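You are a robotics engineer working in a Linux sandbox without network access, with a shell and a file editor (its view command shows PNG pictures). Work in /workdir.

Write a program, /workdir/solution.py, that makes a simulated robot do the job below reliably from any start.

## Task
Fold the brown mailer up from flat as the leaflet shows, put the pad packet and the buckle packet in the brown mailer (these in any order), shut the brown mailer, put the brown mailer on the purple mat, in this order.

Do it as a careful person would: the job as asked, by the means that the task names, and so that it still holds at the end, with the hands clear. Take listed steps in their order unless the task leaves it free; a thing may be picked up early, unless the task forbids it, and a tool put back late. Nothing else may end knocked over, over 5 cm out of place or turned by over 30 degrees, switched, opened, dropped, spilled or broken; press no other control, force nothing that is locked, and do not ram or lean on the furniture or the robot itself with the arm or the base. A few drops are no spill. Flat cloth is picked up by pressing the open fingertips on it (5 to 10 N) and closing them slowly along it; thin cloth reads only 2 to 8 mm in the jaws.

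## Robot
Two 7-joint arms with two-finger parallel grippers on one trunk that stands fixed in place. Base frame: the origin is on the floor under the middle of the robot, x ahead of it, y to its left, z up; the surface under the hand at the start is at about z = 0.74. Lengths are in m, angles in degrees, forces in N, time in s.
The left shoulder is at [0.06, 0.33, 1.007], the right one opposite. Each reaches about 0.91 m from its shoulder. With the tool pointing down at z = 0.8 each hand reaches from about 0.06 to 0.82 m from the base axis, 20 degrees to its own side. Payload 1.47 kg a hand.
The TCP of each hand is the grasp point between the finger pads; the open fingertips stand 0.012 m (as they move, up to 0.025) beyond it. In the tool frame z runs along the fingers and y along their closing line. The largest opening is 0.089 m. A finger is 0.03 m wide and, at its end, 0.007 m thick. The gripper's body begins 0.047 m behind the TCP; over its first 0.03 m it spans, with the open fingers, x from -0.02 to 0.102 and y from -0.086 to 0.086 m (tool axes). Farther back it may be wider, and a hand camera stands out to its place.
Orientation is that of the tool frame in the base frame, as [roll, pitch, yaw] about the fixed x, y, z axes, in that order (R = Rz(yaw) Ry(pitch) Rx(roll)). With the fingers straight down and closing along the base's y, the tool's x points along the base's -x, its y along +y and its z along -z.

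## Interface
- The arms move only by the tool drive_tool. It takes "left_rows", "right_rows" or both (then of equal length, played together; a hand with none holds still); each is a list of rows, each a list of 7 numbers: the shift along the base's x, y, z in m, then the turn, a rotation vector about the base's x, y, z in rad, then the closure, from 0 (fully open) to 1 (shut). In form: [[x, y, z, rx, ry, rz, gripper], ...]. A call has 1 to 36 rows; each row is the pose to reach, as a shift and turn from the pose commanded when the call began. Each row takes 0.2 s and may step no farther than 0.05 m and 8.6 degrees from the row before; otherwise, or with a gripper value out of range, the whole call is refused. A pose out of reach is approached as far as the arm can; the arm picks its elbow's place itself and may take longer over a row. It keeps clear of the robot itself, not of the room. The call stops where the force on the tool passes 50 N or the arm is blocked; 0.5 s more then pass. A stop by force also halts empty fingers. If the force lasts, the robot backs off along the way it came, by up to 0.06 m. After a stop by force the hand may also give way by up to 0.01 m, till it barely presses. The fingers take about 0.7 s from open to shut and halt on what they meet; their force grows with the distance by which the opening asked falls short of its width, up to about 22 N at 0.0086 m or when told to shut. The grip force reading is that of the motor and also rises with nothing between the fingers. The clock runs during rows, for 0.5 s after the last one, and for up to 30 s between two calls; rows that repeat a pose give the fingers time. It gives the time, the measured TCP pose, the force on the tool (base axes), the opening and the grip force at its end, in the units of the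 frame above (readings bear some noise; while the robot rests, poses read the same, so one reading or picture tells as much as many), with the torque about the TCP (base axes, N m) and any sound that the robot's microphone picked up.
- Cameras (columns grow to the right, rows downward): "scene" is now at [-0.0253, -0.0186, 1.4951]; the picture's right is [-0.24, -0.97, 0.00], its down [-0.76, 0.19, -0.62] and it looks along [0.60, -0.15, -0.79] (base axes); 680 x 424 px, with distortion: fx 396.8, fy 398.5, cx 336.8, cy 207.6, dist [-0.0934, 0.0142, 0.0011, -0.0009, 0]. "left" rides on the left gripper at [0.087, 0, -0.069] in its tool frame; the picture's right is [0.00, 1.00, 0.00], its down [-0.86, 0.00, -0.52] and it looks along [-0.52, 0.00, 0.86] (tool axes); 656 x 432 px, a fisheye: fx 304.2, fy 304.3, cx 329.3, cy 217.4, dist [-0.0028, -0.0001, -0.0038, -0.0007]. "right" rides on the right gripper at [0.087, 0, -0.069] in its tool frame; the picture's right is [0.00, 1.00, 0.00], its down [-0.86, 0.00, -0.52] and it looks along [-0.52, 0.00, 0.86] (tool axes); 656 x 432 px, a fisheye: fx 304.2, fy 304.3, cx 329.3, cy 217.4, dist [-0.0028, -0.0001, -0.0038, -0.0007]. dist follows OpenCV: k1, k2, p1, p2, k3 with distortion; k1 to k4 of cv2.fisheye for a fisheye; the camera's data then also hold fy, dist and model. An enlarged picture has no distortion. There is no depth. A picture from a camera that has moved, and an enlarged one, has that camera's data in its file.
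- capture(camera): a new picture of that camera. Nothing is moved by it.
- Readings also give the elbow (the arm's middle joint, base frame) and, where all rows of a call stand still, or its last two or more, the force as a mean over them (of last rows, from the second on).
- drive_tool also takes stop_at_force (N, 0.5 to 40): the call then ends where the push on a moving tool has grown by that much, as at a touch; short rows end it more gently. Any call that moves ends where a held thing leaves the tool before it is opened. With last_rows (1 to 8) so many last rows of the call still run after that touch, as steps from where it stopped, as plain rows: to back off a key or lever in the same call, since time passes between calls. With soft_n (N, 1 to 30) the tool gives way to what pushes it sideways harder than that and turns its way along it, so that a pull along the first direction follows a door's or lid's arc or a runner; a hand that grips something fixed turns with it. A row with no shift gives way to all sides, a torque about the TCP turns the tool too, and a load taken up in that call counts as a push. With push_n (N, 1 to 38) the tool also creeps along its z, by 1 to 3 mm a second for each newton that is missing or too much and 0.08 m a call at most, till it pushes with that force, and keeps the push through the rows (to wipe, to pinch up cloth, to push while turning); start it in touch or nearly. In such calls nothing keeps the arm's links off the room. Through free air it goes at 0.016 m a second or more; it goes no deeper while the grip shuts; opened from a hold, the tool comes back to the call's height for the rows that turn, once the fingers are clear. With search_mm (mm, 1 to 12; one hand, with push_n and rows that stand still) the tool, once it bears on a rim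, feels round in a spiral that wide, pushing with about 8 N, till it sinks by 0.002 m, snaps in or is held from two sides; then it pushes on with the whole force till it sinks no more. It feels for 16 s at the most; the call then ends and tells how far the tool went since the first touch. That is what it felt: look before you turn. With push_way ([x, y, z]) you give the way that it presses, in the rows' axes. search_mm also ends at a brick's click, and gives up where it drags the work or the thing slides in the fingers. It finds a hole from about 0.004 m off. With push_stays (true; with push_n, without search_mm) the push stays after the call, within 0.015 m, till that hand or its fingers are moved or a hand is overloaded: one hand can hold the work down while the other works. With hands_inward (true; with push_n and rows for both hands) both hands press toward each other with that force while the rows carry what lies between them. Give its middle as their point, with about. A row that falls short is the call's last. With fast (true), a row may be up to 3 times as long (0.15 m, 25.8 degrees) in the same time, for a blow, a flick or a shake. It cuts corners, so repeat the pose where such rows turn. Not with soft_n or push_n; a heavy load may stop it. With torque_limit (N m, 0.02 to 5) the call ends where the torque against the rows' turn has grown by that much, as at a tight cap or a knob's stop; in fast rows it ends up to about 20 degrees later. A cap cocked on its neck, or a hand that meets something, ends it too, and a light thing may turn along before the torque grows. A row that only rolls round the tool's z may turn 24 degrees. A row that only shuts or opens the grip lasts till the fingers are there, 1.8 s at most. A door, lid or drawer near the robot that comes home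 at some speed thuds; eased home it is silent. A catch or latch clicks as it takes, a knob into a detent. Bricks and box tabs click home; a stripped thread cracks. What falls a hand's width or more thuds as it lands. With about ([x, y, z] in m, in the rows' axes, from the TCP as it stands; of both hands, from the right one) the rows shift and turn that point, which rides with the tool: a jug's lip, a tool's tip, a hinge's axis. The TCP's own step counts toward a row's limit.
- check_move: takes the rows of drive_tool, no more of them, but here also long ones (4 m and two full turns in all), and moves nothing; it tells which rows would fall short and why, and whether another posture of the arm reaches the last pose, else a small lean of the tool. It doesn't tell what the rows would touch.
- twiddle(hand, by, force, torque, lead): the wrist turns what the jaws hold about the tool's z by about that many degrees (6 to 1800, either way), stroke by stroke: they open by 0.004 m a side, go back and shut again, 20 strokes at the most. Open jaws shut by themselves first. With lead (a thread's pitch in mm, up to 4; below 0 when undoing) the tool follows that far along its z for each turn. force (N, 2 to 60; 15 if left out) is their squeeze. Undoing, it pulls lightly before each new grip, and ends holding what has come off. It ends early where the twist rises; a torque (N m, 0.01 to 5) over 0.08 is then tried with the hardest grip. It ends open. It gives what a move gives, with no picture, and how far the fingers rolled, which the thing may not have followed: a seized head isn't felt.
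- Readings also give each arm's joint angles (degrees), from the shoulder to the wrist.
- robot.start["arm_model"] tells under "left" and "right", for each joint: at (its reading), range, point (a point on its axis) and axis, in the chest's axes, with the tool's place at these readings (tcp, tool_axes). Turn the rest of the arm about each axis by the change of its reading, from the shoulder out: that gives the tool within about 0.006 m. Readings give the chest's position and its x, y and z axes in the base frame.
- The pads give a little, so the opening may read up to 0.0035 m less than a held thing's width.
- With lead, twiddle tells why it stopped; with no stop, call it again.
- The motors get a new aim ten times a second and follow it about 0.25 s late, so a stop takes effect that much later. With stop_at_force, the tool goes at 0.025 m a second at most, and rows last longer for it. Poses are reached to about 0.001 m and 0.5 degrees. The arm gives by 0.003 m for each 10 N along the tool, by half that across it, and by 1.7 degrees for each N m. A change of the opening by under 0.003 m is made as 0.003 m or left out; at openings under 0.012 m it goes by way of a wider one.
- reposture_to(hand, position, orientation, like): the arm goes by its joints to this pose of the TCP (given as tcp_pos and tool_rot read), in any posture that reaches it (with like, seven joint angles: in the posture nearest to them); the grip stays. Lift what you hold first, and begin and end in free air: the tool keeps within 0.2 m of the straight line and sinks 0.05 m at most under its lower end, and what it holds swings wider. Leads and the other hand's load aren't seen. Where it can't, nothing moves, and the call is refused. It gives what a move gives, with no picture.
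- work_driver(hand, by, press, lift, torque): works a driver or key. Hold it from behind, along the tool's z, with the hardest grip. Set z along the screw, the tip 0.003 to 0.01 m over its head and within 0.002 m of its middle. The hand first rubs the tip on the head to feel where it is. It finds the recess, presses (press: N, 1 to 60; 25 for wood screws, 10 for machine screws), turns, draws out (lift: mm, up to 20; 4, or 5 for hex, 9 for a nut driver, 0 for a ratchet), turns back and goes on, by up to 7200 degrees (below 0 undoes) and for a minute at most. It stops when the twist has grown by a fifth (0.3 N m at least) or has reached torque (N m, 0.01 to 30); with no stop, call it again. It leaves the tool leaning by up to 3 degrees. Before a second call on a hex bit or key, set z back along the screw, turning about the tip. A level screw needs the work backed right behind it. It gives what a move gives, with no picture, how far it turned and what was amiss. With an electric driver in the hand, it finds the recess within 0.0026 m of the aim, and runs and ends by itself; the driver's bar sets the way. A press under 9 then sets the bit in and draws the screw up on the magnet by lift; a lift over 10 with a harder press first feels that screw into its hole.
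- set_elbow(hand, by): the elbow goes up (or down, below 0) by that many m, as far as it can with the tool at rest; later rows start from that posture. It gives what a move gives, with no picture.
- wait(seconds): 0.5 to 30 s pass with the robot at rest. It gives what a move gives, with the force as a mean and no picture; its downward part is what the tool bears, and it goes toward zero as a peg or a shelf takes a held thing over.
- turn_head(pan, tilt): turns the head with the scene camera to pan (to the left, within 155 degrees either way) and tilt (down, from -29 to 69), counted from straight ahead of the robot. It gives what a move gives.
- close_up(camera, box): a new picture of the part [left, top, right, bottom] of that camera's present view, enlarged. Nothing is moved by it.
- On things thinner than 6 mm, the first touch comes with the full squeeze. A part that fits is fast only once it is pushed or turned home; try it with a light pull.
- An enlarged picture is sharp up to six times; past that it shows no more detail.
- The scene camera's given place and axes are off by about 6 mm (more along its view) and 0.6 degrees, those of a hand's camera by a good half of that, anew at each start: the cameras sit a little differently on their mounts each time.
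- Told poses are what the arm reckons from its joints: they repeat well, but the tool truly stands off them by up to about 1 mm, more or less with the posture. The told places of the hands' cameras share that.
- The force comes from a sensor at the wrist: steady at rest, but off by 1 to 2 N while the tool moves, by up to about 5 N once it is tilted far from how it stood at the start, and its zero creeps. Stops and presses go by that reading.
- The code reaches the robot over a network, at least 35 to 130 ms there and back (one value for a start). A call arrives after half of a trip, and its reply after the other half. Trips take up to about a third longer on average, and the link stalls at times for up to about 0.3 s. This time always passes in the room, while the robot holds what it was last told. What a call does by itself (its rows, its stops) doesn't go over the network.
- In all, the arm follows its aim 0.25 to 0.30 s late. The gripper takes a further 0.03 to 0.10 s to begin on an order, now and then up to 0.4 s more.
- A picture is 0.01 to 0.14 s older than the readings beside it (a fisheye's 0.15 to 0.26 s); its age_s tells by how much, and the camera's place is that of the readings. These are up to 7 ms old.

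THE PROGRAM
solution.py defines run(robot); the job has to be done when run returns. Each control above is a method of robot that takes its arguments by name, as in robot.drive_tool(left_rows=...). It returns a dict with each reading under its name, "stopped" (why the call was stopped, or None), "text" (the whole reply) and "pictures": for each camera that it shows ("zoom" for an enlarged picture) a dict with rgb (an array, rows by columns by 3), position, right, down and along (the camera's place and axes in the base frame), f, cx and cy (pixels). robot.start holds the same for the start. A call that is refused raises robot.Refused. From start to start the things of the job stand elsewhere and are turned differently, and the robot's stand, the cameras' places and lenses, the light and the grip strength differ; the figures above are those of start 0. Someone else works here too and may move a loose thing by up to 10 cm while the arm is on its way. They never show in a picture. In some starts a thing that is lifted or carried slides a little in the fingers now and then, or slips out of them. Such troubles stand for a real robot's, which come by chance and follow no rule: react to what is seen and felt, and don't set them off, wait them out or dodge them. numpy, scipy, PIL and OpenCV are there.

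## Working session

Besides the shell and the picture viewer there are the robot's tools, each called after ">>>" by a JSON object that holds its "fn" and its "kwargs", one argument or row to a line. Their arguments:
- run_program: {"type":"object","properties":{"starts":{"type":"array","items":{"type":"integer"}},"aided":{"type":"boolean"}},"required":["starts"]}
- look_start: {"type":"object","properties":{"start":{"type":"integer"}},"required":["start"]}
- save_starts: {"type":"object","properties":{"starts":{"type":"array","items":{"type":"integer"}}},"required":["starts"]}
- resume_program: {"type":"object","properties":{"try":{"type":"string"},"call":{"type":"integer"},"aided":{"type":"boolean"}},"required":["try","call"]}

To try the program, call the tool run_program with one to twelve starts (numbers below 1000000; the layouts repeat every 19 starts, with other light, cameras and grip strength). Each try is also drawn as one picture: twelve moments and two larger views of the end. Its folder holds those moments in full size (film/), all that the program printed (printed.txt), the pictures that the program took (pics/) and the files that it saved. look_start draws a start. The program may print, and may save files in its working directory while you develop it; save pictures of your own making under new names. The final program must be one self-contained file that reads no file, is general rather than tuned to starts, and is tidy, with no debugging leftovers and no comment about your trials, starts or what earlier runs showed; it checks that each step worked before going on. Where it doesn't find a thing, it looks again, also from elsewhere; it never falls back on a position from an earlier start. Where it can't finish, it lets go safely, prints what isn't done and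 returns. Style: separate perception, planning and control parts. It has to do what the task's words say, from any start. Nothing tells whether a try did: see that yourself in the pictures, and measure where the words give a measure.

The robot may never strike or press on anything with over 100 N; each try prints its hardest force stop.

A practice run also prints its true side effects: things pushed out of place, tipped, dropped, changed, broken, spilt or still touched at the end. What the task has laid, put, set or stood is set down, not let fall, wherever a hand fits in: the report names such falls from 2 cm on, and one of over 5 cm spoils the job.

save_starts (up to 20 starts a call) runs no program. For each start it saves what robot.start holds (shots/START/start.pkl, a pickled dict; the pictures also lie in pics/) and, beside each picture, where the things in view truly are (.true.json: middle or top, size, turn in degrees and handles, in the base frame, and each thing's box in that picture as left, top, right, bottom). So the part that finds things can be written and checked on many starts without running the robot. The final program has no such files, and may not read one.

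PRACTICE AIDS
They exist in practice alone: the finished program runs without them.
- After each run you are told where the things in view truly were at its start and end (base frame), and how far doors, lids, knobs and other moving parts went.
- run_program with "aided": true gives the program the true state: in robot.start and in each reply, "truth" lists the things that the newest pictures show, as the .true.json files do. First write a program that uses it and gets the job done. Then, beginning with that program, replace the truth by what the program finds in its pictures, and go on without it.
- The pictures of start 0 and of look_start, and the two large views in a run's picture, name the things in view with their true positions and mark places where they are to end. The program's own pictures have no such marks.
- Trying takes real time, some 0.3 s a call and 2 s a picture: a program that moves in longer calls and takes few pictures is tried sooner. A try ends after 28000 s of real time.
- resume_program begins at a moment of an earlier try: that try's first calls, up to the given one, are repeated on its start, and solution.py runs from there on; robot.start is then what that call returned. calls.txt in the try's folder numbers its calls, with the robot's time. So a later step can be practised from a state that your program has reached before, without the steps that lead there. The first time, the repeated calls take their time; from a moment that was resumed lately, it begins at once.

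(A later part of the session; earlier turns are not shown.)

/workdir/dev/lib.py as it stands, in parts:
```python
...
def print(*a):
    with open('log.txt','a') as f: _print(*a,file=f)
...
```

```bash
cd /workdir; sed -n 46,72p runs/088_start176/calls.txt; python3 - <<'E'
import glob,cv2,numpy as np,os
P=sorted(glob.glob('runs/088_start176/pics/*.png')); n=lambda p:int(os.path.basename(p)[:3])
Ls=[n(p) for p in P if 'left' in p]; print(Ls)
S=[p for p in P if Ls[4]-6<=n(p)<=Ls[5]][-8:]
ims=[]
for p in S:
    im=cv2.resize(cv2.imread(p),(400,255)); cv2.putText(im,os.path.basename(p)[:-4],(3,18),0,0.6,(0,0,255),2); ims.append(im)
ims+=[ims[0]*0]*(8-len(ims)); cv2.imwrite('pics/retry176.png',np.vstack([np.hstack(ims[:4]),np.hstack(ims[4:])]))
E
```

```text
46 93.4 s reposture_to
47 93.5 s capture
48 95.1 s capture
49 95.4 s close_up
50 95.8 s close_up
51 101.6 s reposture_to
52 103.2 s drive_tool
53 103.2 s capture
54 104.2 s drive_tool
55 106.2 s drive_tool
56 108.0 s drive_tool
57 110.3 s drive_tool
58 115.4 s reposture_to
59 115.5 s capture
60 115.8 s close_up
61 116.3 s close_up
62 122.1 s reposture_to
63 123.3 s drive_tool
64 123.4 s capture
65 124.4 s drive_tool
66 126.0 s drive_tool
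67 127.8 s drive_tool
68 129.3 s drive_tool
69 130.9 s drive_tool
70 132.9 s drive_tool
71 132.9 s capture
72 139.9 s reposture_to
[0, 11, 16, 33, 67, 81, 94, 98, 349, 368]
```

View /workdir/pics/retry176.png

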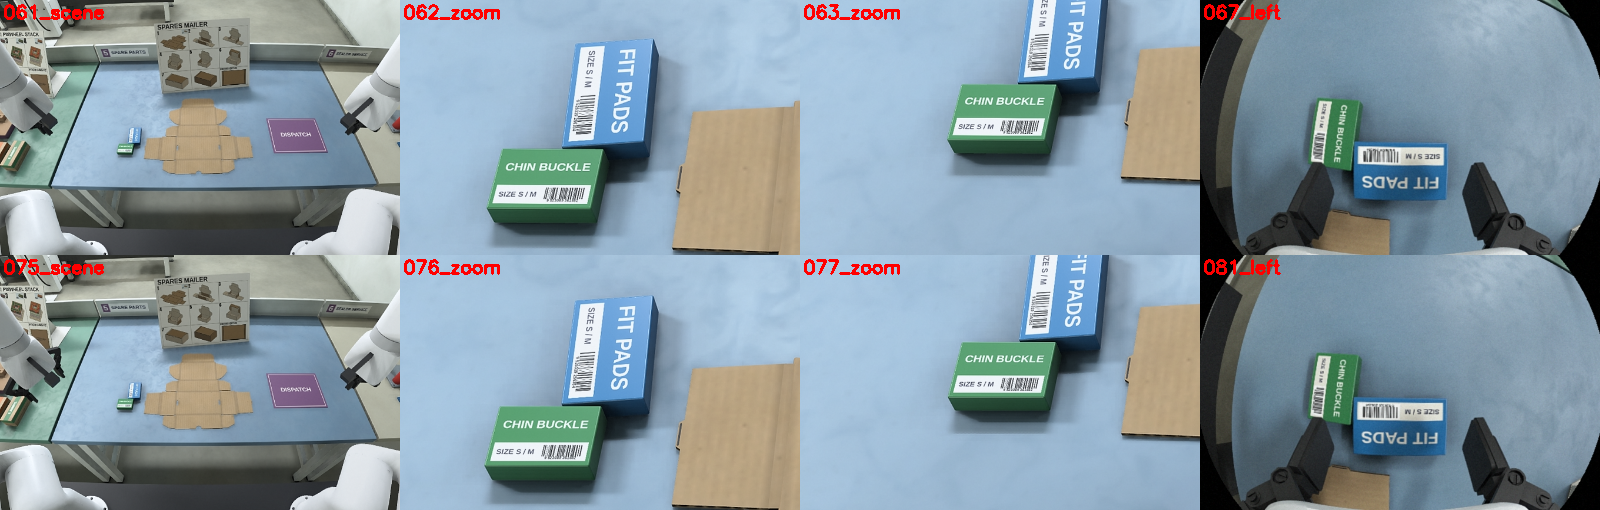

